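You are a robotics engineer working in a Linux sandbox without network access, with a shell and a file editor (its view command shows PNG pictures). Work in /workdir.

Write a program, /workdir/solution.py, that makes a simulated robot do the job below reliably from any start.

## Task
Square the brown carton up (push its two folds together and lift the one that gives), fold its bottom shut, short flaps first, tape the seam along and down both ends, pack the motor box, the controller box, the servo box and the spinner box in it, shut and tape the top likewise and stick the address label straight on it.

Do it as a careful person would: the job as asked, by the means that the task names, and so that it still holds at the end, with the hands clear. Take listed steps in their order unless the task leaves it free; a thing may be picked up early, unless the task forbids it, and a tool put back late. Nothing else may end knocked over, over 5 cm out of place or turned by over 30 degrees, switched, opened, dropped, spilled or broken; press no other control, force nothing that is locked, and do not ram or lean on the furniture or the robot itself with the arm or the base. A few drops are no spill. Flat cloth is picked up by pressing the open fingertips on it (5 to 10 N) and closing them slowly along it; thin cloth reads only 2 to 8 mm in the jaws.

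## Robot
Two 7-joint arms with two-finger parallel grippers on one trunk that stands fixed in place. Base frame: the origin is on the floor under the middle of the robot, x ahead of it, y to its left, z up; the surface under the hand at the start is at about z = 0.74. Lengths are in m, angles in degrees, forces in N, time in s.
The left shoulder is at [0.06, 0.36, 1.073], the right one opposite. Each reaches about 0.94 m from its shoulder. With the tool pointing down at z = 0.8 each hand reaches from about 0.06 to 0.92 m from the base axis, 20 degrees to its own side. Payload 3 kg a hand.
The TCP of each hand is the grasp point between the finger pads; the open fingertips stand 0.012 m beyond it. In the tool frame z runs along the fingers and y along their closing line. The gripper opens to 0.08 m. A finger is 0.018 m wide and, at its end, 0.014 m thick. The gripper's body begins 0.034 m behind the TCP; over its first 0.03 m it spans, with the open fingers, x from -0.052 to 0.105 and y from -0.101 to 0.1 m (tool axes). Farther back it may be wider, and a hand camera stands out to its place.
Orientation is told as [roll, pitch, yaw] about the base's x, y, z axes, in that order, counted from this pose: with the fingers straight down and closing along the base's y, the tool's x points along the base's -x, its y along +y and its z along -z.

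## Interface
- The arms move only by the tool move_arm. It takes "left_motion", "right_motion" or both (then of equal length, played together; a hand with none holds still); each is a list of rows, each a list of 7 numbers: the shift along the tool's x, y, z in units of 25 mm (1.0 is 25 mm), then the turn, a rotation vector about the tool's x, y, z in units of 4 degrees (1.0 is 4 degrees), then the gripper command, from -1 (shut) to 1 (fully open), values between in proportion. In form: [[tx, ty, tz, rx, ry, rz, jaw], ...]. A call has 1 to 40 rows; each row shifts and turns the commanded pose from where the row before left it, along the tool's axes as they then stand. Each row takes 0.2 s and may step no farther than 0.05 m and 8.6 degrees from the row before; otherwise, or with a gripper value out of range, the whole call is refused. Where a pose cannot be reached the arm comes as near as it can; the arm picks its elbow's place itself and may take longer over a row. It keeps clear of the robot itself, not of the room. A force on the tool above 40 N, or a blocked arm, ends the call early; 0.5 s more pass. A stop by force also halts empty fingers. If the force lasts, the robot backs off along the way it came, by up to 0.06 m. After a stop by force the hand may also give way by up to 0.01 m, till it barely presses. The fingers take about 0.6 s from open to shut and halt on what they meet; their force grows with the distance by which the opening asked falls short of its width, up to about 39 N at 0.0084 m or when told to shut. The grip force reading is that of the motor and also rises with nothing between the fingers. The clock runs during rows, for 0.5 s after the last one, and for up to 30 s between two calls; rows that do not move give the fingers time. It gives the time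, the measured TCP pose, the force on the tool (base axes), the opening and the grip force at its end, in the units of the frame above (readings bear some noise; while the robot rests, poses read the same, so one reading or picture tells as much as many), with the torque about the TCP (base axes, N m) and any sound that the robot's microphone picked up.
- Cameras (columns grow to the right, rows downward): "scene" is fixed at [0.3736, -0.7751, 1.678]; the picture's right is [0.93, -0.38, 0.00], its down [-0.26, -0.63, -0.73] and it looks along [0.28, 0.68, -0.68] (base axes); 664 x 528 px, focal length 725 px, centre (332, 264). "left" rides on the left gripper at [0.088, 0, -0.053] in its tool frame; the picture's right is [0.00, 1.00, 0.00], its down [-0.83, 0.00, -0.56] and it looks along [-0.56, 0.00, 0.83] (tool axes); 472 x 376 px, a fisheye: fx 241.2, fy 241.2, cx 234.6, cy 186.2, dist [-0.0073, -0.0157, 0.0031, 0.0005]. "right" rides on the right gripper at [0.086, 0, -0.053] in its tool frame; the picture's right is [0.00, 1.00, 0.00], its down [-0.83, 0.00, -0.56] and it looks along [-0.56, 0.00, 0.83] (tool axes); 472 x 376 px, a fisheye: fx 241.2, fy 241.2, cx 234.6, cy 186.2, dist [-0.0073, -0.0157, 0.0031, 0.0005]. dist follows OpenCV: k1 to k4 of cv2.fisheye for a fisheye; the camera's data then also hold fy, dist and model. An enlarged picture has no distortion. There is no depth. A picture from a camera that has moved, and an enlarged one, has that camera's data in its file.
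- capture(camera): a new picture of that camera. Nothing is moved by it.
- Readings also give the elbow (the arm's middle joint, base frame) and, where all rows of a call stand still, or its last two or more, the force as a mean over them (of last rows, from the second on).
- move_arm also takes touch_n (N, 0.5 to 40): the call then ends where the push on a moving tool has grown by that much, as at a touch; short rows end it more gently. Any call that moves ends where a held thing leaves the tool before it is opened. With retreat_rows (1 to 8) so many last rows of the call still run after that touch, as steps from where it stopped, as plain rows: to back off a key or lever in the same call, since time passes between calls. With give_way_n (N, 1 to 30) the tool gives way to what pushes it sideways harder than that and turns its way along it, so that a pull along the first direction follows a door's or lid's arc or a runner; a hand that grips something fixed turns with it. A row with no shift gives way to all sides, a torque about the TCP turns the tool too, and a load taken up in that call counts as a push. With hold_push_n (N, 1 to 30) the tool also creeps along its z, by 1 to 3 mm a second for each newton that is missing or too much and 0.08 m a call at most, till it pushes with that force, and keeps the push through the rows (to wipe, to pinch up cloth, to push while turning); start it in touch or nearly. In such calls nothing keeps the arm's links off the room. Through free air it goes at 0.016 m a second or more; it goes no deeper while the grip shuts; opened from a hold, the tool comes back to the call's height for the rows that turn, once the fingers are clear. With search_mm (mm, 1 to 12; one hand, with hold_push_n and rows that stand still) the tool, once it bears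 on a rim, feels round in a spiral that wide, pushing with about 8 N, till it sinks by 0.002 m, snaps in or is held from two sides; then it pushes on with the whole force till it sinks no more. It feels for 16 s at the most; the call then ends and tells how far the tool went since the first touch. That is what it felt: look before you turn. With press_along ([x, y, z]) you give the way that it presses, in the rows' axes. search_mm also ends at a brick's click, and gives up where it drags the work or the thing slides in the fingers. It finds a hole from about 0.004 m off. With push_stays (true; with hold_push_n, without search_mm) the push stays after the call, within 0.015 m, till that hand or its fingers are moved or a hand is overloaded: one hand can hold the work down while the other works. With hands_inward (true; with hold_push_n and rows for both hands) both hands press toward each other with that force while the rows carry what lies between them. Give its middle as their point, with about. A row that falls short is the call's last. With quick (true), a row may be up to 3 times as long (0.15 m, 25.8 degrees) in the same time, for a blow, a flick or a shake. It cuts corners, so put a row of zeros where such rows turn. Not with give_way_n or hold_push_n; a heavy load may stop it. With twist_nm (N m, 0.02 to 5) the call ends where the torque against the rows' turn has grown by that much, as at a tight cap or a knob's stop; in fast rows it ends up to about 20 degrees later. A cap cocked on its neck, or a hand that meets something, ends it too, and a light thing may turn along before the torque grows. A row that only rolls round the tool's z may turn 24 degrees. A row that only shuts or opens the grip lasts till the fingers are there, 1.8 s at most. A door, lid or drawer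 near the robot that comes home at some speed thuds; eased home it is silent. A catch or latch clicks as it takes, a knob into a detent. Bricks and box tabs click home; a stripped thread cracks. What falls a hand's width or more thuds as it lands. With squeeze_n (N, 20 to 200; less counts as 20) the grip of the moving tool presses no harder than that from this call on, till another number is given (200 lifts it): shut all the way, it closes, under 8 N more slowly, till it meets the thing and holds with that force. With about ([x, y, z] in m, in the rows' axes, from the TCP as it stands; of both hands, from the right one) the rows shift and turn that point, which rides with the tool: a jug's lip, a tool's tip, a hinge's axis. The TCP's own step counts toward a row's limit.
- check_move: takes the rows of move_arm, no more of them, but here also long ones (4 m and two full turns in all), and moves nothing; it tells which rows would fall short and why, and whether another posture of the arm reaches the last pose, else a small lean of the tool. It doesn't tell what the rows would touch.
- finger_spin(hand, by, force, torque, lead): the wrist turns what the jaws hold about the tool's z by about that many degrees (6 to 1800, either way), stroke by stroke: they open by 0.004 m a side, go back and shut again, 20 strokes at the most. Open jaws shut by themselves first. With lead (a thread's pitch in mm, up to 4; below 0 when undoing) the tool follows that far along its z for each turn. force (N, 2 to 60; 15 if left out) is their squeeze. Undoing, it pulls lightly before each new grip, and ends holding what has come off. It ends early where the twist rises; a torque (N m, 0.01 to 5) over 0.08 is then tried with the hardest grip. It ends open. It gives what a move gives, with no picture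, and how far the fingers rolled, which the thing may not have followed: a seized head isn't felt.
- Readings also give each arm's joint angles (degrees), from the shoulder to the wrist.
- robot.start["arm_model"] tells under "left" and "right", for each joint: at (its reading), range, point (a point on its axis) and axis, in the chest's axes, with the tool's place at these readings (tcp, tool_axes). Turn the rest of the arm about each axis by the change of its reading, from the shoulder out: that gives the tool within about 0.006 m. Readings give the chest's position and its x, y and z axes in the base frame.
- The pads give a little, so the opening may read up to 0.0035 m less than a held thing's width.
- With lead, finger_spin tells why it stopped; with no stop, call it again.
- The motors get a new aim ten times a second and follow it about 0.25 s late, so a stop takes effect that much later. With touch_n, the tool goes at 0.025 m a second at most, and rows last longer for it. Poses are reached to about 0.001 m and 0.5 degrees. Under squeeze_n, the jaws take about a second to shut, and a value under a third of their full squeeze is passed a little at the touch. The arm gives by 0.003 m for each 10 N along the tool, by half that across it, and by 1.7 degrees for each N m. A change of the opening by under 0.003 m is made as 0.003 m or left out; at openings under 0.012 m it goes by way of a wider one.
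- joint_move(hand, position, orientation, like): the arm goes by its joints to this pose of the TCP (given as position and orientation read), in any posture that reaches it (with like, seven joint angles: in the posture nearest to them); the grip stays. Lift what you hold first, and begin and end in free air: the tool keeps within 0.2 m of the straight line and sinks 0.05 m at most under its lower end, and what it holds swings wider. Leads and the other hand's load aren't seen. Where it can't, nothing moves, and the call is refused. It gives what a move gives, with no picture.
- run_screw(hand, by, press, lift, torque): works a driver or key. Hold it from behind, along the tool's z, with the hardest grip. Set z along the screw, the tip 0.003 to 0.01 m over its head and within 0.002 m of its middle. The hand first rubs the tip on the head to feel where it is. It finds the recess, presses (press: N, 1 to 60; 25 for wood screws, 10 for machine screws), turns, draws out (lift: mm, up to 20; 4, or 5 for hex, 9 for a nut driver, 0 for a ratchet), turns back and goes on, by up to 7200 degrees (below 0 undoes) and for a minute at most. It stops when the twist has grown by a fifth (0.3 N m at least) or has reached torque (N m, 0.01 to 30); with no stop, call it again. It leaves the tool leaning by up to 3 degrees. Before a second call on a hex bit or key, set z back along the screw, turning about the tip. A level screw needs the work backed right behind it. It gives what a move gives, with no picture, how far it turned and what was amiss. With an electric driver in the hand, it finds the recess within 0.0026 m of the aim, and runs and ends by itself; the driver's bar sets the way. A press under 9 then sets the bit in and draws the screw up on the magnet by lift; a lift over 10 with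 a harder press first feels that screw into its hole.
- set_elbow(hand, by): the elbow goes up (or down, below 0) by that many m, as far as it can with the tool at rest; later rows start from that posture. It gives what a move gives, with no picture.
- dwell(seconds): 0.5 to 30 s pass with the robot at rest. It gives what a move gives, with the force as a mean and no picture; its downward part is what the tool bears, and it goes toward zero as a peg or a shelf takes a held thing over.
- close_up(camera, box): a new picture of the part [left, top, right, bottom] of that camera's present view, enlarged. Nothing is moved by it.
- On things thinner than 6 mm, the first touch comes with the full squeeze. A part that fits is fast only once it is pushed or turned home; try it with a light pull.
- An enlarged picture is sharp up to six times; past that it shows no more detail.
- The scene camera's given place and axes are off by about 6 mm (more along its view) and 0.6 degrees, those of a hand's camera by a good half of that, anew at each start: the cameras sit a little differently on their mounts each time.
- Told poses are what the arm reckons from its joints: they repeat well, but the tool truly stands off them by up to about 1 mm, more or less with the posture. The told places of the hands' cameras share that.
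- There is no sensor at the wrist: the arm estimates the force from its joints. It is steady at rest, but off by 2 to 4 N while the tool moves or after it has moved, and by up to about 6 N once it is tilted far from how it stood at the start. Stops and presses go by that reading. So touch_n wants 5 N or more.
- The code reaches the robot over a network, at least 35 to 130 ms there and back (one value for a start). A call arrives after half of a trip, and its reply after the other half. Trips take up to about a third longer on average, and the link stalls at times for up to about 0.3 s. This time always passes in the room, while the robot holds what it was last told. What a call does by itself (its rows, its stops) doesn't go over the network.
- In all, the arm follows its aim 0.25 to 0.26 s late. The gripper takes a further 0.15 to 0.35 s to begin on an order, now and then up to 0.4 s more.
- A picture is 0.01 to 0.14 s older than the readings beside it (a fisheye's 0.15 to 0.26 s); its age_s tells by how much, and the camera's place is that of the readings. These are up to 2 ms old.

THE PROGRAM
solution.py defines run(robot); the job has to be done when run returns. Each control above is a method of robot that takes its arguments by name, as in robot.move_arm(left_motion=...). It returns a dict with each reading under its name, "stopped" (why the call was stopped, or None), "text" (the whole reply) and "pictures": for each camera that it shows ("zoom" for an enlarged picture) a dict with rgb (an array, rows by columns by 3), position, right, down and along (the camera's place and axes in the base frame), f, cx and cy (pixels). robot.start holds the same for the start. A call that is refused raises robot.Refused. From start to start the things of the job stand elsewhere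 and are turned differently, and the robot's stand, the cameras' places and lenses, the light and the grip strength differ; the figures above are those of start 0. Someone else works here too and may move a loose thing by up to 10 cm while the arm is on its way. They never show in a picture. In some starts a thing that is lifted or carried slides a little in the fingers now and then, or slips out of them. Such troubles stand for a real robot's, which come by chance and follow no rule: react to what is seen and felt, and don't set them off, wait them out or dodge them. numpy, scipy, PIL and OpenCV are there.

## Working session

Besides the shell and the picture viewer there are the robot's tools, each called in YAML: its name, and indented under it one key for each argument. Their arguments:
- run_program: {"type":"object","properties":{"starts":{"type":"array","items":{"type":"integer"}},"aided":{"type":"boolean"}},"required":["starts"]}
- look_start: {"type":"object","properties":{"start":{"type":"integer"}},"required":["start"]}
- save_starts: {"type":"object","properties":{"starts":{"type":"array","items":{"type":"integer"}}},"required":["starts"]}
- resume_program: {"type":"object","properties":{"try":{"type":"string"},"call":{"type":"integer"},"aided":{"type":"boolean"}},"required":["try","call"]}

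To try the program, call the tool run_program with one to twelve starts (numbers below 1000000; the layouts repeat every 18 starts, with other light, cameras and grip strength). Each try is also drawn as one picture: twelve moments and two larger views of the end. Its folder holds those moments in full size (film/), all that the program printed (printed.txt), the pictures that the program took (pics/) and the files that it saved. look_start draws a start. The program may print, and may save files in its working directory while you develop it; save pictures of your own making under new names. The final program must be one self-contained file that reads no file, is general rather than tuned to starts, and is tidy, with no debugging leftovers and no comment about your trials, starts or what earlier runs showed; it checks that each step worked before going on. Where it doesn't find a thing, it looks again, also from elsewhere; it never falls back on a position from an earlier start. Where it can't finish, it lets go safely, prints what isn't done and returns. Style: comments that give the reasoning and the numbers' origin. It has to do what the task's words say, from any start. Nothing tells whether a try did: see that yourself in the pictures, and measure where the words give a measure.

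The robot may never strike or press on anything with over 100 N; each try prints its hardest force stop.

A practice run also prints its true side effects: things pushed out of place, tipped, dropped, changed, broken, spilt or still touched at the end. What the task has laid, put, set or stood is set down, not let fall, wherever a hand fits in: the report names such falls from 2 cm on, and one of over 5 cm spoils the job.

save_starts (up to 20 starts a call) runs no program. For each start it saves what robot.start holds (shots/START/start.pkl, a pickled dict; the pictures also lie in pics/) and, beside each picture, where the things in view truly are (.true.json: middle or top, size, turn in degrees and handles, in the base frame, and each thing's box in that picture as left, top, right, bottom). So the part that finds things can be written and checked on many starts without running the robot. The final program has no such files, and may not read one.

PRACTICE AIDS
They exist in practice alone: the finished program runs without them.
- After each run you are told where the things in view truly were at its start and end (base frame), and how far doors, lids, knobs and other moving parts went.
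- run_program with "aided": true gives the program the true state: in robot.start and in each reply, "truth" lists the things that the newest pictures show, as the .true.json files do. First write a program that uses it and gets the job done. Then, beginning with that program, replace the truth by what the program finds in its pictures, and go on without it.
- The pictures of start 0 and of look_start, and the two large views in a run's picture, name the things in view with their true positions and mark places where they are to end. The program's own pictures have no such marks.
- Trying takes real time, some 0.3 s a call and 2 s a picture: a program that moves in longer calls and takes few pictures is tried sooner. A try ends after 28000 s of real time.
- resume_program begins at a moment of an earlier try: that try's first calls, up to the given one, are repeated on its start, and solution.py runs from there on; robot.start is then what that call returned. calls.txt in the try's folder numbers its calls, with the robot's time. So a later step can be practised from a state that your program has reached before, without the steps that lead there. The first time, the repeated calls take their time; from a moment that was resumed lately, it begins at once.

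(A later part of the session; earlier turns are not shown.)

```bash
cd /workdir && cat src/4_eyes.py
```

```text
# ---- the things, measured on them ----

Box = namedtuple('Box', 'colour size')   # size: width, length, height
BOXES = {'motor box': Box('green', (0.052, 0.085, 0.038)),
         'controller box': Box('yellow', (0.045, 0.095, 0.024)),
         'servo box': Box('blue', (0.048, 0.062, 0.030)),
         'spinner box': Box('red', (0.044, 0.044, 0.040))}

# The carton: half its length and width between the middles of the walls, and its flaps.
HALF_LONG, HALF_WIDE, WALL, FLAP, BOARD = 0.112, 0.077, 0.097, 0.075, 0.0035
OUTER_LONG, OUTER_WIDE = HALF_LONG + BOARD / 2, HALF_WIDE + BOARD / 2
SLOT = 0.003           # a flap ends this far short of the corner
SHORT_DROP = 0.004     # the short flaps' creases lie this much nearer the middle than the long
RIM_ON_FLAPS = TABLE + FLAP + WALL   # height of the long creases while it stands on open flaps
RIM_ON_BOTTOM = TABLE + 0.098        # and once it stands on its shut bottom

# The flat carton about its middle, with x from the fold that stays down to the fold that
# lifts. Beneath lie a long and then a short wall, on top a short and then a long one.
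FLAT_HALF = vec(0.1865, 0.124)
FLAT_SLOT = -0.035     # where the slots between the upper flaps show
FLAT = np.concatenate([cuboid(Block(vec(x, 0, TABLE + z), np.eye(3), vec(*half))) for x, z, half in (
    (-0.075, 0.0018, (0.108, 0.124, 0.0018)), (0.075, 0.011, (0.108, 0.124, 0.0018)),
    (-0.11, 0.0035, (0.0765, 0.049, 0.0035)), (0.11, 0.009, (0.0765, 0.049, 0.0035)),
    (0, 0.006, (0.183, 0.1205, 0.002)))])

# The tape gun as it lies, about the middle of its roll, with x along the handle to the nose.
GUN_GRIP = vec(-0.079, -0.025, 0.771)      # the handle's front end, nearest the gun's weight
GUN_ROLLER, ROLLER = vec(0.106, -0.06, 0.769), 0.012   # the roller's middle and its radius
GUN_PARTS = {'handle': Block(vec(-0.123, -0.025, 0.769), np.eye(3), vec(0.064, 0.0105, 0.015)),
             'roll': Block(vec(0, 0, 0.769), np.eye(3), vec(0.054, 0.054, 0.029)),
             'nose': Block(vec(0.075, -0.04, 0.769), turn(Z, -35), vec(0.05, 0.022, 0.029))}
GUN_RED = np.concatenate([cuboid(GUN_PARTS['handle']), disc(vec(0.001, 0.002, 0.797), 0.036)])

# The label about its middle, with x from its free edge back over the feeder.
LABEL_LENGTH, LABEL_Z = 0.09, TABLE + 0.075
LABEL = quads([[(x * 0.045, y * 0.03, LABEL_Z) for x, y in ((-1, -1), (1, -1), (1, 1), (-1, 1))]])
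# Only the part that lies on the dark feeder stands out; the rest overhangs the grey table.
LABEL_BACK = LABEL * vec(0.6, 1, 1) + 0.018 * X
FEEDER = Block(vec(0.0445, 0, TABLE + 0.037), np.eye(3), vec(0.0535, 0.059, 0.037))

# The leaflet leans back 30 degrees. Its drawings and its blank places, as (from its left
# edge, up from its foot).
LEAFLET_WIDTH, LEAFLET_HEIGHT, LEAFLET_UP = 0.42, 0.305, vec(sin(30), 0, cos(30))
DRAWINGS = vec([0.058, 0.215], [0.159, 0.225], [0.26, 0.22], [0.36, 0.23], [0.058, 0.13],
               [0.159, 0.135], [0.26, 0.115], [0.109, 0.048], [0.31, 0.042])
BLANKS = vec([0.36, 0.135], [0.21, 0.045], [0.028, 0.045], [0.392, 0.045], [0.33, 0.287],
             [0.11, 0.287], [0.36, 0.11], [0.36, 0.16], [0.185, 0.045], [0.235, 0.045])

ANYWHERE = (vec(0.62, -0.05), 0.7)   # a circle round the whole table


def moved_block(block, place):
    return Block(placed(block.centre, place), turn(Z, place[2]) @ block.R, block.half)


# The opened carton. Its seam runs along the x of place. rim is the height of the long creases,
# or None while it still lies on a long wall. shear leans the short walls away from square.
# short holds the angles of the upper flaps at +x and -x, long those at +y and -y: 0 is in
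# line with the wall, 90 shut.
Carton = namedtuple('Carton', 'place rim shear short long')


def carton_faces(carton):
    """Walls and flaps of the opened carton, about its middle."""
    rim = carton.rim or RIM_ON_FLAPS
    across = (HALF_WIDE + BOARD / 2) * vec(sin(carton.shear), cos(carton.shear), 0)
    along = (HALF_LONG + BOARD / 2) * X
    corners = []
    for middle, side, angle, drop in zip((along, -along, across, -across), (across, across, along, along),
                                         (*carton.short, *carton.long), (SHORT_DROP, SHORT_DROP, 0, 0)):
        # The walls meet by their inner edges, and the flaps end shorter still.
        wall, edge = side - BOARD * unit(side), side - (BOARD + SLOT) * unit(side)
        inward = unit(vec(-side[1], side[0], 0))
        inward = -inward * np.sign(inward @ middle)
        crease, foot = middle + (rim - drop) * Z, middle + (rim - WALL + drop) * Z
        tip = crease + FLAP * (sin(angle) * inward + cos(angle) * Z)
        ground = middle + min(TABLE + drop, foot[2]) * Z
        corners += [[a - half, a + half, b + half, b - half]
                    for a, b, half in ((foot, crease, wall), (crease, tip, edge), (ground, foot, edge))]
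    faces = quads(corners)
    if carton.rim is None:
        faces = (faces - (rim - WALL / 2) * Z) @ turn(X, 90).T + (TABLE + across[1]) * Z
    return faces


def fit_carton(carton, pictures):
    """The carton, near the expected one, that best explains the pictures, and how well."""
    def carton_at(x):
        return Carton(x[:3], carton.rim, x[3], x[4:6], x[6:])

    def shape(x):
        return placed(carton_faces(carton_at(x)), x[:3])
    views = [(picture, picture.mask('card', 0.4), shape) for picture in pictures]
    # Flaps that have not been folded yet stay in line with their walls.
    flaps = [0.5 if abs(angle) < 5 else 8 for angle in (*carton.short, *carton.long)]
    x = fit([*carton.place, carton.shear, *carton.short, *carton.long], [0.02, 0.02, 5, 6, *flaps],
            views, 0.024)
    return np.mean([picture.agreement(shape(x), mask) for picture, mask, _ in views]), carton_at(x)


def top_of(carton):
    return carton.rim + 0.003


def shows_tape(picture, carton, x, down):
    """Whether both halves of the seam differ in colour from the card beside them at this point.

    Card differs from card by about 0.01 in these terms, and tape by 0.04 even under glare."""
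    def colour(y):
        patch = vec(*product([-0.003, 0, 0.003], np.linspace(y - 0.005, y + 0.005, 7)))
        along, across = patch.T
        points = np.column_stack([x + across * sin(carton.shear) + (0 if down else along), across,
                                  top_of(carton) - down + (along if down else 0 * along)])
        uv = picture.project(placed(points, carton.place))
        hue, saturation = sample(picture.hue, uv), sample(picture.saturation, uv)
        return vec(np.mean(saturation * cos(hue)), np.mean(saturation * sin(hue)))
    return all(np.linalg.norm(colour(side * 0.009) - colour(side * 0.045)) > 0.022 for side in (1, -1))


class Eyes:
    """Aims the hand cameras, finds the things and enters them in the arms' room."""

    def __init__(self, arms):
        self.arms = arms
        self.mount = {hand: np.zeros(6) for hand in SIDE}
        self.white, self.first = {}, {}
        for hand in SIDE:
            data = arms.robot.start['pictures'][hand]
            # Most of the bright half of the first picture is grey table and wall.
            pixels = np.asarray(data['rgb'], float)[40:240, 90:380].reshape(-1, 3)
            self.white[hand] = np.median(pixels[pixels.mean(1) > np.median(pixels.mean(1))], 0)
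            self.first[hand] = self.picture(hand, data)
        self.views = []    # the latest two pictures of the opened carton
        self.places = {}   # name -> (x, y, yaw) as last seen
        self.sizes = {name: box.size for name, box in BOXES.items()}   # as each now lies
        # Till they are seen, wall and loose things are taken at the worst they could be.
        arms.room['left wall'] = upright_block(0.6, 0.62, 0, (2, 0.2, 1.5))
        arms.room['unseen low'] = upright_block(0.65, 0, 0, (0.9, 1.4, 0.08))
        arms.room['unseen high'] = upright_block(1.05, 0, 0, (0.4, 1.4, 0.28))

    # ---- taking pictures ----

    def picture(self, hand, data):
        return Picture(data, self.arms.pose(hand), self.mount[hand], self.white[hand])

    def glance(self, hand):
        self.arms.wait(0.5)   # a picture is up to 0.26 s old, so the arm must have come to rest
        return self.picture(hand, self.arms.call('capture', camera=hand)['pictures'][hand])

    def zoom(self, hand, target, radius):
        """An enlarged picture of a ball round the target, from where the hand is."""
        self.arms.wait(0.5)
        tool, first = self.arms.pose(hand), self.first[hand]
        ball = target + radius * np.vstack([np.eye(3), -np.eye(3), [*product((-0.58, 0.58), repeat=3)]])
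        uv = first.project(first.tool.p + (ball - tool.p) @ tool.R @ first.tool.R.T)
        uv = uv.clip(0, vec(*first.shape[::-1]))
        box = [int(edge) for edge in (*uv.min(0), *uv.max(0))]
        if min(box[2] - box[0], box[3] - box[1]) < 16:
            return self.glance(hand)
        return self.picture(hand, self.arms.call('close_up', camera=hand, box=box)['pictures']['zoom'])

    def aim(self, hand, target, offsets, ups=(-X, Y, -Y, X)):
        """Put the camera at the first handy offset from the target, with one of ups upward.

        The target comes 14 degrees above the picture's middle, clear of the fingers."""
        options = []
        for offset, up in product(offsets, ups):
            axes = frame(-offset, np.cross(-up, -offset)) @ turn(X, -14)
            R = axes @ CAMERA_AXES.T
            pose = Pose(target + offset - R @ CAMERA_AT, R)
            if self.arms.gap(self.arms.swept(hand, [pose])) > 0.015:
                options.append(self.arms.choose(hand, [pose]))
                if options[-1][0] > 0.45:
                    break
        merit, q = max(options, key=lambda option: option[0], default=(-1, None))
        if merit <= 0.1:
            raise Trouble(f'the {hand} camera cannot be brought to look at {target.round(2)}')
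        self.arms.fly(hand, q)

    def look(self, hand, target, radius, distance, ups=(-X, Y, -Y, X)):
        """An enlarged picture from above; slanted toward the shoulder if reach requires it."""
        home = unit((SHOULDERS[hand] - target) * vec(1, 1, 0))
        offsets = [distance * (cos(slant) * Z + sin(slant) * home) for slant in (8, 25, 40)]
        self.aim(hand, target, offsets, ups)
        return self.zoom(hand, target, radius)

    def sweep(self, shift=0.0):
        """Wide pictures that cover the table between them, from places varied by shift."""
        pictures = []
        for hand, target, offset in (('right', vec(0.45, -0.2, TABLE), vec(0.05, -0.05, 0.42)),
                                     ('right', vec(0.72, -0.2, TABLE), vec(-0.2, -0.03, 0.42)),
                                     ('left', vec(0.72, 0.27, TABLE), vec(-0.2, 0.03, 0.42))):
            self.aim(hand, target + shift * vec(1, SIDE[hand], 0), [offset], (-X,))
            pictures.append(self.glance(hand))
        return pictures

    # ---- the cameras' own errors ----

    def calibrate(self, hand, place):
        """Find how a camera sits on its hand, from the flat carton seen in three attitudes.

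        The carton's size gives the error along the view, the turns between the views the rest."""
        middle = vec(*place[:2], TABLE)
        self.mount[hand] = np.zeros(6)
        views = []
        for up in (-X, turn(Z, 80) @ -X, turn(Z, -80) @ -X):
            # Standing off toward the picture's top keeps the hand upright and the views apart.
            self.aim(hand, middle, [0.34 * Z + aside * up for aside in (0.1, 0.0, -0.1)],
                     (up, turn(Z, 25) @ up, turn(Z, -25) @ up))
            picture = self.zoom(hand, middle, 0.24)
            mask = picture.mask('card', 0.36)
            # Someone may have moved the carton meanwhile; then the views do not belong together.
            if picture.match(placed(FLAT, place), mask) < 0.8:
                raise Trouble('the flat carton is not where it was seen')

            def seen_from_mount(x, picture=picture):
                R = picture.tool.R
                swing = Rotation.from_rotvec(R @ x[3:6], degrees=True).as_matrix()
                return picture.position + (placed(FLAT, x[6:]) - picture.position - R @ x[:3]) @ swing
            views.append((picture, mask, seen_from_mount))
        # The robot's description puts the errors near 4 mm and 0.35 degrees.
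        x = fit([0] * 6 + [*place], [0.004] * 3 + [0.35] * 3 + [0.02, 0.02, 5], views)
        if min(picture.match(shape(x), mask) for picture, mask, shape in views) < 0.85:
            raise Trouble(f'the views of the {hand} camera do not agree')
        self.mount[hand] = x[:6]

    # ---- what stands still ----

    def find_wall(self, picture):
        """The left wall's foot is the darkest straight line on that side of the table."""
        x, y = np.linspace(0.4, 0.85, 40), np.arange(0.42, 0.75, 0.002)
        best = (0, None, None)
        for yaw in np.arange(-5, 5.1, 1):
            grid = np.stack(np.broadcast_arrays(x, y[:, None] + (x - 0.65) * sin(yaw), TABLE), -1)
            uv = picture.project(grid)
            values = np.where(sample(picture.seen, uv) > 0.99, sample(picture.value, uv), 1)
            dip = np.median(np.minimum(values[:-20], values[20:]) - values[10:-10], axis=1)
            best = max(best, (dip.max(), y[10 + dip.argmax()], yaw), key=lambda line: line[0])
        if best[0] > 0.04:
            self.arms.room['left wall'] = upright_block(0.65, best[1] + 0.1, best[2], (2, 0.2, 1.5))

    def find_leaflet(self, pictures):
        """Place the leaflet where its drawings are brown and its blank places are not."""
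        around = vec([0, 0], [0.018, 0], [-0.018, 0], [0, 0.018], [0, -0.018])
        corners = np.stack(np.meshgrid(np.arange(0.7, 1.05, 0.004), np.arange(-0.1, 0.45, 0.004),
                                       [TABLE]), -1).reshape(-1, 1, 3)

        def brownness(spots):
            points = corners - spots[:, :1] * Y + spots[:, 1:] * LEAFLET_UP
            total = count = 0
            for picture in pictures:
                uv = picture.project(points)
                brown = picture.saturation.clip(0, 0.2) * (np.abs(picture.hue - 30) < 20)
                seen = sample(picture.seen, uv)
                total, count = total + (sample(brown, uv) * seen).sum(1), count + seen.sum(1)
            return total / (count + 0.2 * len(spots))
        score = brownness((DRAWINGS[:, None] + around).reshape(-1, 2)) - brownness(BLANKS)
        if score.max() < 0.07:
            raise Trouble('the leaflet is not to be seen')
        # All behind the board counts as taken, since its prop stands there.
        R = frame(LEAFLET_UP, X)
        half = vec(0.1, LEAFLET_WIDTH / 2 + 0.005, LEAFLET_HEIGHT / 2 + 0.06)
        # The fit tends to put the board up to 25 mm too far off, so it is taken that much nearer.
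        foot = corners[score.argmax(), 0] - LEAFLET_WIDTH / 2 * Y - 0.02 * X
        self.arms.room['leaflet'] = Block(foot + R @ vec(0.095, 0, LEAFLET_HEIGHT / 2 - 0.05), R, half)
        # The leaflet is 0.193 m deep, and the far wall cannot be nearer than its back.
        self.arms.room['far wall'] = upright_block(foot[0] + 0.293, 0, 0, (0.2, 2, 1.5))

    # ---- loose things ----

    def enter(self, name, place):
        """Note where a thing lies, and make it an obstacle there."""
        self.places[name] = vec(*place)
        if name == 'gun':
            parts = {'gun ' + part: block for part, block in GUN_PARTS.items()}
        elif name == 'label':
            parts = {'feeder': FEEDER, 'label': upright_block(0, 0, 0, (0.09, 0.06, 0.002), LABEL_Z)}
        elif name == 'flat':
            self.forget('carton')
            parts = {'carton': upright_block(0, 0, 0, (*2 * FLAT_HALF, 0.013))}
        else:
            parts = {name: upright_block(0, 0, 0, self.sizes[name])}
        self.arms.room.update({key: moved_block(block, place) for key, block in parts.items()})

    def forget(self, name):
        for key in [key for key in self.arms.room if key.startswith(name)]:
            del self.arms.room[key]

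    def spot_flat(self, pictures, near=ANYWHERE):
        match, _, place = search(pictures, 'card', [FLAT], near)
        if match < 0.5:
            return match, None
        # The dark slots between the upper flaps tell which way round it lies.
        along, across = np.meshgrid(np.linspace(-0.012, 0.012, 25), np.linspace(0.06, 0.11, 6))
        strips = np.stack([np.r_[along, along] + FLAT_SLOT, np.r_[across, -across],
                           np.full((12, 25), TABLE + 0.01)], -1)

        def slot_depth(yaw):
            depths = []
            for picture in pictures:
                uv = picture.project(placed(strips, (*place[:2], yaw)))
                values = sample(picture.value, uv)
                depths += [*(1 - values.min(1) / values.max(1))[sample(picture.seen, uv).all(1)]]
            return np.median(depths) if depths else 0
        place = (*place[:2], wrap(max((place[2], place[2] + 180), key=slot_depth)))
        views = [(picture, picture.mask('card', 0.36), lambda x: placed(FLAT, x)) for picture in pictures]
        return match, fit(place, (0.02, 0.02, 5), views, 0.008)

    def spot_label(self, pictures, near=ANYWHERE):
        """Find the dark feeder; the label is the white patch that overhangs one of its sides."""
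        best = (0.0, None)
        body = cuboid(FEEDER._replace(centre=FEEDER.centre * Z))
        for picture in pictures:
            # Darker and paler than the blue box, whose hue it shares.
            slate = picture.coloured('slate') & (picture.saturation < 0.2) & (picture.value < 0.62)
            size = int(0.008 * picture.f / (picture.position[2] - LABEL_Z)) | 1
            slate = cv2.morphologyEx(slate.astype(np.uint8), cv2.MORPH_OPEN, np.ones((size, size)))
            hulls = np.zeros(picture.shape, np.uint8)
            for outline in outlines(slate):
                cv2.fillConvexPoly(hulls, cv2.convexHull(outline), 1)
            match, _, place = search([picture], hulls > 0, [body], near)
            if match > best[0]:
                white = picture.mask((hulls > slate) & (picture.value > 0.62), 0.25)
                way = max((vec(*place[:2] - FEEDER.centre[0] * turn(Z, yaw)[:2, 0], wrap(yaw))
                           for yaw in place[2] + np.arange(4) * 90),
                          key=lambda way: picture.cover(placed(LABEL_BACK, way), white))
                if picture.cover(placed(LABEL_BACK, way), white) > 0.5:
                    views = [(picture, white, lambda x: placed(LABEL, x))]
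                    best = (match, fit(way, (0.004, 0.004, 2), views, 0.008))
        return best

    def spot(self, name, pictures, near=ANYWHERE):
        """How well the pictures show a thing, from 0 to 1, and its place."""
        if name == 'flat':
            return self.spot_flat(pictures, near)
        if name == 'label':
            return self.spot_label(pictures, near)
        if name == 'gun':
            return search(pictures, 'red', [GUN_RED], near)[::2]
        return search(pictures, BOXES[name].colour,
                      [cuboid(upright_block(0, 0, 0, self.sizes[name]))], near)[::2]

    def locate(self, name, hand):
        """Measure a thing from close by. If it is not where it was, search the whole table."""
        radius, distance = {'flat': (0.24, 0.36), 'gun': (0.18, 0.3),
                            'label': (0.11, 0.22)}.get(name, (0.09, 0.22))
        for shift in (0.0, 0.04, -0.04):
            if name in self.places:
                middle = vec(*self.places[name][:2], TABLE + 0.02)
                if name in ('gun', 'label'):
                    middle = placed(vec(-0.055, -0.02, 0.77) if name == 'gun' else
                                    vec(0.03, 0, LABEL_Z - 0.02), self.places[name])
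                picture = self.look(hand, middle, radius, distance)
                match, place = self.spot(name, [picture], (middle, radius))
                if match > 0.8:
                    self.enter(name, place)
                    return place
            match, place = self.spot(name, self.sweep(shift))
            if match > 0.5:
                self.enter(name, place)
        raise Trouble(f'the {name} is not to be found')

    def unmoved(self, hand, faces, colour, tolerance):
        """Whether a last glance, from where the hand waits, still shows a shape in its place."""
        picture = self.glance(hand)
        middle = faces.mean((0, 1))
        mask = picture.mask(colour, np.linalg.norm(middle - picture.position))

        def shape(x):
            return placed(faces - middle * vec(1, 1, 0), (*middle[:2] + x[:2], x[2]))
        found = shape(fit([0, 0, 0], (0.01, 0.01, 3), [(picture, mask, shape)]))
        drawn = picture.draw(found) & picture.seen
        return (np.count_nonzero(drawn & mask) > 0.8 * np.count_nonzero(drawn)
                and np.linalg.norm(found - faces, axis=-1).mean() < tolerance)

    # ---- the opened carton ----

    def enter_carton(self, *states):
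        """Make the carton an obstacle, in each state that it may be in."""
        self.forget('carton')
        for index, carton in enumerate(states):
            faces = carton_faces(carton)
            # Of each side's three faces the second is its upper flap.
            parts = [(np.delete(faces, np.s_[1::3], 0), np.eye(3))]
            parts += [(flap, frame(flap[RIM // 4 - 1] - flap[0], flap[RIM // 2] - flap[0]))
                      for flap in faces[1::3]]
            for part, (points, R) in enumerate(parts):
                local = points.reshape(-1, 3) @ R
                low, high = local.min(0) - BOARD / 2, local.max(0) + BOARD / 2
                self.arms.room[f'carton {index} {part}'] = moved_block(
                    Block(R @ (low + high) / 2, R, (high - low) / 2), carton.place)

    def measure(self, *states):
        """Fit each likely state of the carton to a slanting view from either side.

        Returns the best agreement and the carton that has it."""
        carton = states[0]
        self.enter_carton(*states)
        middle = vec(*carton.place[:2], ((carton.rim or RIM_ON_BOTTOM) + FLAP + TABLE) / 2)
        self.views = []
        for hand, side in SIDE.items():
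            ways = [turn(Z, side * bearing) @ X for bearing in (125, 110, 140)]
            self.aim(hand, middle, [0.28 * way + 0.27 * Z for way in ways], ways[:1])
            self.views.append(self.zoom(hand, middle, 0.2))
        return max((fit_carton(state, self.views) for state in states), key=lambda found: found[0])

    def locate_carton(self, *states):
        """Measure the carton. If it is not where it was, search the table for it."""
        for shift in (0.0, 0.04, -0.04):
            # A right fit agrees along 80 % of the outline or more, a misplaced one along half.
            agreement, carton = self.measure(*states)
            if agreement > 0.7:
                self.enter_carton(carton)
                return carton
            match, index, place = search(self.sweep(shift), 'card', [*map(carton_faces, states)], ANYWHERE)
            if match > 0.4:
                yaw = states[index].place[2] + wrap(place[2] - states[index].place[2], 180)
                states = [state._replace(place=vec(*place[:2], yaw)) for state in states]
        raise Trouble('the carton is not to be found as it was left')

    def seam_shows(self, carton):
        """Whether the latest pictures of the carton show tape along most of its top."""
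        return np.mean([shows_tape(picture, carton, x, 0) for picture in self.views
                        for x in np.linspace(-0.09, 0.09, 7)]) > 0.7

    def untaped(self, carton):
        """Look at the shut carton from beyond each end. Returns the parts that show no tape."""
        bare = []
        for hand, end, name in (('right', 1, 'far'), ('left', -1, 'near')):
            edge = placed(vec(end * (HALF_LONG - 0.03), 0, top_of(carton)), carton.place)
            out = end * turn(Z, carton.place[2]) @ X
            self.aim(hand, edge, [0.16 * out + 0.2 * Z, 0.12 * out + 0.22 * Z])
            picture = self.zoom(hand, edge, 0.12)
            if not all(shows_tape(picture, carton, end * OUTER_LONG, down) for down in (0.016, 0.029)):
                bare.append(f'the {name} end')
            # Glare on the top may hide the tape in one view, so there any view counts.
            if not all(any(shows_tape(view, carton, end * x, 0) for view in (picture, *self.views))
                       for x in np.linspace(0, 0.096, 5)):
                bare.append(f"the seam's {name} half")
        return bare

    def label_on(self, carton, expected):
        """The label's place on the carton's top, in the carton's axes; None if it is not there."""
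        lift = (top_of(carton) - LABEL_Z) * Z

        def shape(x):
            return placed(placed(LABEL + lift, x), carton.place)
        picture = self.look('left', shape(expected).mean((0, 1)), 0.11, 0.24)
        card = picture.mask('card', 0.24)
        top = picture.draw(placed((LABEL + lift) * vec(HALF_LONG / 0.045, HALF_WIDE / 0.03, 1), carton.place))
        white = picture.mask(top & (picture.saturation < np.median(picture.saturation[card]) / 2), 0.24)
        found = fit(expected, (0.02, 0.02, 10), [(picture, white, shape)])
        return found if picture.match(shape(found), white) > 0.8 else None
```

```bash
cd /workdir && cat src/1_geometry.py src/2_arms.py
```

```text
"""Square up a flat carton, tape its bottom, pack four boxes, tape its top and label it.

The file has four parts: geometry, the arms (kinematics and planning), sight, and the job.
Lengths are in m, angles in degrees, forces in N, all in the robot's base frame.
"""
from collections import namedtuple
from contextlib import suppress
from itertools import product

import cv2
import numpy as np
from scipy.spatial.transform import Rotation

# ======================================================================================
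# Geometry
# ======================================================================================

X, Y, Z = np.eye(3)
TABLE = 0.74                      # height of the table top, from the robot's description
SIDE = {'left': 1, 'right': -1}   # sign of y on each hand's own side
OTHER = {'left': 'right', 'right': 'left'}
OPEN = 0.08                       # the gripper's full opening
TIP = 0.012                       # the fingertips stand this far beyond the TCP
HALF_FINGER = 0.009               # half a finger's width
DOWN = np.diag([-1.0, 1.0, -1.0])  # tool axes at roll = pitch = yaw = 0

# A pose of the TCP: place, tool axes as columns, and opening (None: as it is).
Pose = namedtuple('Pose', 'p R jaw', defaults=[None])
# A cuboid: middle, axes as columns, half sizes.
Block = namedtuple('Block', 'centre R half')


class Trouble(Exception):
    """A step did not go as it should; the text says how."""


def vec(*values):
    return np.array(values, float)


def unit(v):
    return np.asarray(v, float) / np.linalg.norm(v)


def sin(degrees):
    return np.sin(np.radians(degrees))


def cos(degrees):
    return np.cos(np.radians(degrees))


def wrap(angle, period=360):
    return (angle + period / 2) % period - period / 2


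def heading(v):
    """Direction of a vector seen from above."""
    return np.degrees(np.arctan2(v[1], v[0]))


def turn(axis, degrees):
    """Rotation matrix about a unit axis."""
    k = np.array([[0, -axis[2], axis[1]], [axis[2], 0, -axis[0]], [-axis[1], axis[0], 0]])
    return np.eye(3) + sin(degrees) * k + (1 - cos(degrees)) * k @ k


def frame(z, x):
    """Axes with the given z, and an x as near to the given one as that allows."""
    z = unit(z)
    x = unit(x - z * (z @ x))
    return np.column_stack([x, np.cross(z, x), z])


def turn_between(a, b):
    """Rotation vector in degrees, in a's own axes, that takes axes a to axes b."""
    return Rotation.from_matrix(a.T @ b).as_rotvec(degrees=True)


def shifted(pose, by, jaw=None):
    return Pose(pose.p + by, pose.R, pose.jaw if jaw is None else jaw)


def placed(points, place):
    """Points, given about the origin at yaw 0, moved to place = (x, y, yaw)."""
    return points @ turn(Z, place[2]).T + vec(place[0], place[1], 0)


def at(place, poses):
    """The same for a list of poses."""
    return [Pose(placed(pose.p, place), turn(Z, place[2]) @ pose.R, pose.jaw) for pose in poses]


def steps_between(a, b, step, swing):
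    """How many rows it takes from pose a to pose b with no row over step m or swing degrees."""
    need = max(np.linalg.norm(b.p - a.p) / step, np.linalg.norm(turn_between(a.R, b.R)) / swing)
    return max(1, int(np.ceil(need - 1e-6)))


def between(a, b, count):
    """count evenly spaced poses after a, ending at b."""
    swing = turn_between(a.R, b.R)
    jaw = a.jaw if b.jaw is None else b.jaw
    return [Pose(a.p + (b.p - a.p) * t,
                 a.R @ Rotation.from_rotvec(swing * t, degrees=True).as_matrix(), jaw)
            for t in np.arange(1, count + 1) / count]


def upright_block(x, y, yaw, size, foot=TABLE):
    """A cuboid of this size that stands at the height foot."""
    half = np.asarray(size, float) / 2
    return Block(vec(x, y, foot + half[2]), turn(Z, yaw), half)


def distance_to(block, points):
    """Distance of points (..., 3) from a block's surface, negative inside."""
    beyond = np.abs((points - block.centre) @ block.R) - block.half
    return np.linalg.norm(np.maximum(beyond, 0), axis=-1) + np.minimum(beyond.max(-1), 0)


def clearance(blocks, centres, radii):
    """Least gap between the blocks and each set of spheres (..., spheres, 3)."""
    gap = np.full(centres.shape[:-2], 1.0)
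    for block in blocks:
        gap = np.minimum(gap, (distance_to(block, centres) - radii).min(-1))
    return gap


def sphere_gap(a, a_radii, b, b_radii):
    """Least gap between two sets of spheres (..., spheres, 3)."""
    squares = ((a * a).sum(-1)[..., :, None] + (b * b).sum(-1)[..., None, :]
               - 2 * a @ np.swapaxes(b, -1, -2))
    return (np.sqrt(np.maximum(squares, 0)) - a_radii[:, None] - b_radii).min((-1, -2))


# ======================================================================================
# The arms
# ======================================================================================

# Joint ranges and link offsets, as robot.start["arm_model"] gives them. Each offset leads
# from a joint to the next (the last to the TCP), in the axes of the link between them.
RANGES = vec([-164, 164], [-99, 99], [-164, 164], [6, 174], [-164, 164], [-33, 179], [-209, 119])
LINKS = vec([0, 0, 0], [0, 0, 0.316], [0.0825, 0, 0], [-0.0825, 0, 0.384], [0, 0, 0],
            [-0.088, 0, 0.107], [0, 0, 0.1])
SHOULDERS = {hand: vec(0.06, 0.36 * side, 1.073) for hand, side in SIDE.items()}

# Spheres that cover the links, sized from the pictures of the arm: link, x, y, z, radius.
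# Link 7 stands for the tool frame. The first five, up to the elbow, are the upper arm.
LINK_SPHERES = vec(
    [1, 0, 0, 0.12, 0.065], [1, 0, 0, 0.21, 0.065], [2, 0.02, 0.02, -0.02, 0.07],
    [3, 0, 0.05, 0, 0.065], [3, 0, -0.05, 0, 0.065], [3, -0.06, -0.02, 0.05, 0.065],
    [3, -0.0825, 0, 0.12, 0.06], [4, 0, 0, -0.2, 0.06], [4, 0, 0.055, -0.14, 0.045],
    [4, 0, 0.08, -0.07, 0.045], [4, 0, 0.075, 0, 0.06], [5, 0, -0.005, 0, 0.06],
    [5, -0.088, 0, 0.01, 0.055], [5, -0.07, 0, -0.035, 0.055], [7, 0, 0, -0.14, 0.048],
    [7, 0.045, 0.045, -0.128, 0.038])
UPPER_ARM = 5
# The same for the gripper's body, the block behind it and its camera (tool frame).
HAND_SPHERES = vec(
    *[[0, y, z, 0.023] for y in np.linspace(-0.08, 0.08, 7) for z in (-0.055, -0.086)],
    [-0.032, 0.012, -0.063, 0.023], [-0.032, -0.012, -0.063, 0.023],
    [0.052, 0, -0.078, 0.02], [0.092, 0, -0.066, 0.019])

FLIGHT_GAP = 0.025   # room kept in free flight: covers the spheres' and the sighting errors
STIFFNESS = 3000     # N/m of an arm along its tool, from the robot's description
LEVER = 0.3          # m that one radian counts as, where turns and shifts are weighed together


def hand_spheres(jaw):
    """x, y, z, radius of the spheres that cover a hand with this opening (tool frame)."""
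    fingers = [[0, side * (jaw / 2 + out), z, radius] for side in (1, -1)
               for out, z, radius in ((0.007, 0.003, 0.009), (0.014, -0.02, 0.014))]
    return np.vstack([HAND_SPHERES, fingers])


def carried(spheres, pose):
    """Spheres given in a pose's own axes, in the base frame."""
    return np.column_stack([pose.p + spheres[:, :3] @ pose.R.T, spheres[:, 3]])


def chain(hand, q):
    """Origins (n, 8, 3) and axes (n, 8, 3, 3) of the seven links and the tool, for postures q."""
    count = len(q)
    origins, axes = np.empty((count, 8, 3)), np.empty((count, 8, 3, 3))
    p, R = np.tile(SHOULDERS[hand], (count, 1)), np.tile(np.eye(3), (count, 1, 1))
    cosines, sines = cos(q)[..., None], sin(q)[..., None]
    for i in range(7):
        # Odd joints bend about y; even ones roll about z, in mirrored sense on the two arms.
        a, b, s = (2, 0, sines[:, i]) if i % 2 else (0, 1, -SIDE[hand] * sines[:, i])
        first, second = R[..., a].copy(), R[..., b].copy()
        R[..., a] = cosines[:, i] * first + s * second
        R[..., b] = cosines[:, i] * second - s * first
        origins[:, i], axes[:, i] = p, R
        p = p + R @ LINKS[i]
    origins[:, 7], axes[:, 7] = p, R
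    return origins, axes


def jacobian(hand, origins, axes):
    joints = np.where((np.arange(7) % 2 == 1)[:, None], axes[:, :7, :, 1],
                      -SIDE[hand] * axes[:, :7, :, 2])
    shifts = np.cross(joints, origins[:, 7:] - origins[:, :7])
    return np.swapaxes(np.concatenate([shifts, LEVER * joints], -1), 1, 2)


def pursue(hand, q, pose, rounds):
    """Move postures q to a pose by least joint motion, as the arm itself does along rows.

    Returns the new postures and by how much each misses the pose."""
    for i in range(rounds + 1):
        origins, axes = chain(hand, q)
        swing = Rotation.from_matrix(pose.R @ np.swapaxes(axes[:, 7], 1, 2)).as_rotvec()
        miss = np.hstack([pose.p - origins[:, 7], LEVER * swing])
        if i == rounds:
            return q, np.linalg.norm(miss, axis=1)
        J = jacobian(hand, origins, axes)
        Jt = np.swapaxes(J, 1, 2)
        dq = np.degrees(Jt @ np.linalg.solve(J @ Jt + 1e-4 * np.eye(6), miss[..., None]))[..., 0]
        q = np.clip(q + dq / np.maximum(1, np.abs(dq).max(1, keepdims=True) / 25), *RANGES.T)


class Arms:
    """Drives the two arms and keeps them off what is known of the room."""

    def __init__(self, robot):
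        self.robot = robot
        self.reading = robot.start
        self.random = np.random.default_rng(0)
        # The robot keeps its commanded pose between calls, and with it any preload.
        self.aim = {hand: self.pose(hand)._replace(jaw=OPEN) for hand in SIDE}
        self.load = {hand: np.empty((0, 4)) for hand in SIDE}   # spheres of what a hand holds
        self.room = {'table': Block(vec(0.7, 0, TABLE - 0.5), np.eye(3), vec(1, 1.5, 0.5)),
                     'mast': upright_block(-0.08, 0, 0, (0.16, 0.16, 1.2))}
        for hand, shoulder in SHOULDERS.items():
            self.room[hand + ' column'] = upright_block(*shoulder[:2], 0, (0.15, 0.15, 0.36))

    # ---- readings ----

    def pose(self, hand):
        R = Rotation.from_euler('xyz', self.reading[hand + '_orientation'], degrees=True)
        return Pose(vec(*self.reading[hand + '_position']), R.as_matrix() @ DOWN, self.width(hand))

    def width(self, hand):
        return self.reading[hand + '_gripper_width']

    def force(self, hand):
        return vec(*self.reading[hand + '_wrist_force'])

    def joints(self, hand):
        return vec(*self.reading[hand + '_joint angles'])

    def call(self, control, **arguments):
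        reply = getattr(self.robot, control)(**arguments)
        if 'left_position' in reply:
            self.reading = reply
        return reply

    def wait(self, seconds):
        self.call('dwell', seconds=seconds)

    def settle(self, hand):
        """After a stop the robot's commanded pose is wherever the hand has come to be."""
        self.aim[hand] = self.pose(hand)._replace(jaw=self.aim[hand].jaw)

    # ---- straight motion ----

    def move(self, ways, step=0.04, swing=8, **options):
        """Take hands through their lists of poses, in step with each other.

        step and swing bound a row of 0.2 s. Returns whether the touch asked for in the
        options ended the motion; any other stop raises Trouble."""
        rows = {hand: [self.aim[hand]] for hand in ways}
        for goals in zip(*ways.values()):
            count = max(steps_between(rows[hand][-1], goal, step, swing)
                        for hand, goal in zip(ways, goals))
            for hand, goal in zip(ways, goals):
                rows[hand] += between(rows[hand][-1], goal, count)
        for first in range(0, len(rows[hand]) - 1, 40):
            motions = {}
            for hand, poses in rows.items():
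                part = poses[first:first + 41]
                motions[hand + '_motion'] = [
                    [*map(float, a.R.T @ (b.p - a.p) / 0.025),
                     *map(float, turn_between(a.R, b.R) / 4),
                     float(np.clip(2 * b.jaw / OPEN - 1, -1, 1))] for a, b in zip(part, part[1:])]
            try:
                reply = self.call('move_arm', **motions, **options)
            except self.robot.Refused as refusal:
                raise Trouble(f'a motion was refused: {refusal}') from None
            why = reply['stopped'] or ('out of reach' in reply['text'] and 'out of reach')
            for hand, poses in rows.items():
                self.aim[hand] = poses[first:first + 41][-1]
                if why or 'hold_push_n' in options:
                    self.settle(hand)
            if why and 'touch_n' in options and 'changed by' in why:
                return True
            if why:
                raise Trouble(why)
        return False

    def go(self, hand, *poses, **options):
        return self.move({hand: poses}, **options)

    def nudge(self, hand, by, **options):
        return self.go(hand, shifted(self.aim[hand], by), **options)

    def jaws(self, hand, opening, **options):
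        self.go(hand, self.aim[hand]._replace(jaw=opening), **options)

    def press(self, hand, way, force, reach):
        """Creep from free air along a unit vector, reach m at most, till the push is force.

        Single readings at rest are steadier than the robot's own touch stop, and gentler."""
        start, free = self.aim[hand].p, self.force(hand)
        while (missing := force - (free - self.force(hand)) @ way) > 1.5:
            if (self.aim[hand].p - start) @ way > reach:
                raise Trouble(f'the {hand} hand feels nothing where it should press')
            self.nudge(hand, way * min(missing / STIFFNESS, 0.003))

    # ---- what a posture would touch ----

    def tool_spheres(self, hand, jaw=None):
        own = hand_spheres(self.width(hand) if jaw is None else jaw)
        return np.vstack([own, self.load[hand]])

    def body(self, hand, q):
        """Centres (n, spheres, 3) and radii of the links, then the hand, in postures q."""
        tool = self.tool_spheres(hand)
        links = np.r_[LINK_SPHERES[:, 0].astype(int), [7] * len(tool)]
        spheres = np.vstack([LINK_SPHERES[:, 1:], tool])
        origins, axes = chain(hand, q)
        centres = origins[:, links] + np.einsum('nsij,sj->nsi', axes[:, links], spheres[:, :3])
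        return centres, spheres[:, 3]

    def blocks(self, ignore=()):
        return [block for name, block in self.room.items() if not name.startswith(tuple(ignore))]

    def own_gap(self, centres, radii):
        """Gap between the hand with its load and the same arm's upper part."""
        hand = len(LINK_SPHERES) - 2
        return sphere_gap(centres[:, :UPPER_ARM], radii[:UPPER_ARM], centres[:, hand:], radii[hand:])

    def flight_gap(self, hand, q):
        """Least gap of the whole arm, in each posture, to the room and to the other arm."""
        centres, radii = self.body(hand, q)
        other = self.body(OTHER[hand], self.joints(OTHER[hand])[None])
        return np.min([clearance(self.blocks(), centres[:, 2:], radii[2:]),
                       sphere_gap(centres, radii, *other) - 0.01,
                       self.own_gap(centres, radii)], axis=0)

    def swept(self, hand, poses):
        """The spheres (n, 4) of a hand and its load in all of these poses."""
        return np.vstack([carried(self.tool_spheres(hand, pose.jaw), pose) for pose in poses])

    def gap(self, spheres, ignore=()):
        """Least gap of spheres (n, 4) to the things not ignored."""
        return float(clearance(self.blocks(ignore), spheres[:, :3], spheres[:, 3]))

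    # ---- choosing postures ----

    def postures(self, hand, stroke, ignore=()):
        """Postures in which a stroke (a list of poses) can be begun, with a merit for each.

        Each is followed through the stroke as the arm would. Merit 1 means ample room to
        joint limits, singularities and obstacles; under 0, the stroke cannot be made.
        Returns merits (n) and the postures at the stroke's poses (n, poses, 7), best first."""
        reach = stroke[0].p - SHOULDERS[hand]
        natural = vec(-SIDE[hand] * heading(reach), 25, 0, 110, 0, 60, -45)
        seeds = natural + vec(70, 50, 90, 45, 135, 45, 150) * self.random.uniform(-1, 1, (120, 7))
        q, miss = pursue(hand, np.vstack([self.joints(hand), seeds]), stroke[0], 25)
        path, at_poses = [q[miss < 5e-4]], [0]
        for a, b in zip(stroke, stroke[1:]):
            for pose in between(a, b, steps_between(a, b, 0.04, 12)):
                if len(path[-1]):
                    q, miss = pursue(hand, path[-1], pose, 3)
                    path = [earlier[miss < 0.002] for earlier in path + [q]]
            at_poses.append(len(path) - 1)
        path = np.stack(path, 1)
        if not len(path):
            return np.empty(0), path
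        q = path.reshape(-1, 7)
        centres, radii = self.body(hand, q)
        links = slice(2, len(LINK_SPHERES))
        J = jacobian(hand, *chain(hand, q))
        margins = np.stack([
            (np.minimum(q - RANGES[:, 0], RANGES[:, 1] - q).min(1) - 1) / 14,
            (140 - q[:, 5]) / 15,     # bent back farther, the hand's camera meets the forearm
            np.sqrt(np.linalg.eigvalsh(J @ np.swapaxes(J, 1, 2))[:, 0].clip(0)) / 0.07,
            clearance(self.blocks(ignore), centres[:, links], radii[links]) / 0.04,
            self.own_gap(centres, radii) / 0.04], -1).reshape(len(path), -1, 5).min(1).clip(max=1)
        # Among equals, take what is near the present posture and keeps the elbow high.
        detour = np.abs(path[:, 0] - self.joints(hand)).mean(1) + np.abs(path[:, 0, 2]) / 3
        merits = margins.min(1) * (0.7 + 0.3 * margins.mean(1)) * np.exp(-detour / 600)
        order = np.argsort(-merits)
        return merits[order], path[order][:, at_poses]

    def apart(self, hand, paths, other_paths):
        """Least gap (n, m) between the arms for each pairing of their paths of postures."""
        def spheres(arm, q):
            moments = np.linspace(0, q.shape[1] - 1, 12).round().astype(int)
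            centres, radii = self.body(arm, q[:, moments].reshape(-1, 7))
            return centres.reshape(len(q), 12, -1, 3), radii
        (a, a_radii), (b, b_radii) = spheres(hand, paths), spheres(OTHER[hand], other_paths)
        return sphere_gap(a[:, None], a_radii, b[None], b_radii).min(-1)

    def choose(self, hand, stroke, ignore=(), alone=False):
        """The best merit and starting posture for one arm's stroke while the other stays."""
        merits, paths = self.postures(hand, stroke, ignore)
        if not len(merits):
            return -1.0, None
        if not alone:
            gaps = self.apart(hand, paths, self.joints(OTHER[hand])[None, None])[:, 0]
            merits = np.minimum(merits, (gaps - 0.01) / 0.05 + 0.01 * merits)
        return merits.max(), paths[merits.argmax(), 0]

    def begin(self, hand, stroke, ignore=()):
        """Bring a hand to the first pose of a stroke, in a posture that lasts to its end."""
        merit, q = self.choose(hand, stroke, ignore)
        if merit <= 0:
            raise Trouble(f'the {hand} arm has no posture for its next stroke')
        self.fly(hand, q)
        self.arrive({hand: stroke})

    def arrive(self, strokes):
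        """Make up the last millimetres after a flight, and give the fingers time to get there."""
        self.move({hand: [stroke[0]] * 3 for hand, stroke in strokes.items()})

    def choose_both(self, strokes, ignore=()):
        """The best merit and starting postures for strokes that the two arms make together."""
        found = [self.postures(hand, strokes[hand], ignore) for hand in SIDE]
        if not all(len(merits) for merits, _ in found):
            return -1.0, None
        (left_merits, left), (right_merits, right) = [(m[:24], p[:24]) for m, p in found]
        own = np.minimum.outer(left_merits, right_merits)
        merits = (np.minimum(own, (self.apart('left', left, right) + 0.005) / 0.06)
                  + 0.02 * own * np.add.outer(left_merits, right_merits).clip(0))
        i, j = np.unravel_index(merits.argmax(), merits.shape)
        return merits[i, j], {'left': left[i, 0], 'right': right[j, 0]}

    def begin_both(self, strokes, ignore=()):
        merit, goals = self.choose_both(strokes, ignore)
        if merit <= 0:
            raise Trouble('the arms have no postures for their next stroke')
        # The arm whose goal is freer goes first; the other makes way if it has to.
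        first = max(SIDE, key=lambda hand: self.flight_gap(hand, goals[hand][None])[0])
        if self.flight_gap(first, goals[first][None])[0] < 0.01:
            self.park(OTHER[first])
        for hand in (first, OTHER[first]):
            self.fly(hand, goals[hand])
        self.arrive(strokes)

    def park(self, hand):
        """High above the table's near corner, out of the other arm's way."""
        self.begin(hand, [Pose(vec(0.45, 0.33 * SIDE[hand], 1.1), DOWN)])

    # ---- free flight ----

    def route(self, hand, start, goal):
        """Postures joined by straight, free joint motions (two random trees, then shortcuts)."""
        ends = self.flight_gap(hand, np.array([start, goal]))

        def free(a, b):
            q = np.linspace(a, b, int(np.abs(b - a).max() / 2.5) + 2)
            # Close to an end that is itself tight, it is enough not to come any nearer.
            allowed = np.minimum(*[gap - 0.002 + 0.0006 * np.abs(q - end).max(1)
                                   for gap, end in zip(ends, (start, goal))])
            return (self.flight_gap(hand, q) > allowed.clip(max=FLIGHT_GAP)).all()

        if free(start, goal):
            return [start, goal]
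        trees = [[[start]], [[goal]]]     # each node is kept as its way from the root
        for attempt in range(2500):
            own, far = trees[attempt % 2], trees[1 - attempt % 2]
            target = start + (goal - start) * self.random.uniform()
            target = target + self.random.normal(0, 25 + attempt / 20, 7)
            target = np.clip(target, RANGES[:, 0] + 5, RANGES[:, 1] - 5)
            way = min(own, key=lambda nodes: np.abs(nodes[-1] - target).sum())
            stride = target - way[-1]
            node = way[-1] + stride * min(1, self.random.uniform(10, 45) / np.abs(stride).max())
            if not free(way[-1], node):
                continue
            own.append(way + [node])
            rest = min(far, key=lambda nodes: np.abs(nodes[-1] - node).sum())
            if free(node, rest[-1]):
                nodes = (own[-1] + rest[::-1])[::-1 if attempt % 2 else 1]
                short, i = [start], 0
                while i < len(nodes) - 1:
                    i = next(j for j in range(len(nodes) - 1, i, -1)
                             if j == i + 1 or free(nodes[i], nodes[j]))
                    short.append(nodes[i])
                return short
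        raise Trouble(f'the {hand} arm finds no free way')

    def fly(self, hand, goal):
        """Go to a posture by joint moves, each so short that the robot has no choice of path."""
        nodes = self.route(hand, self.joints(hand), goal)
        for a, b in zip(nodes, nodes[1:]):
            for q in np.linspace(a, b, int(np.ceil(np.abs(b - a).max() / 50)) + 1)[1:]:
                origins, axes = chain(hand, q[None])
                angles = Rotation.from_matrix(axes[0, 7] @ DOWN).as_euler('xyz', degrees=True)
                try:
                    reply = self.call('joint_move', hand=hand, position=origins[0, 7].tolist(),
                                      orientation=angles.tolist(), like=q.tolist())
                except self.robot.Refused as refusal:
                    raise Trouble(f'a joint move was refused: {refusal}') from None
                self.settle(hand)
                if reply['stopped']:
                    raise Trouble(reply['stopped'])
```

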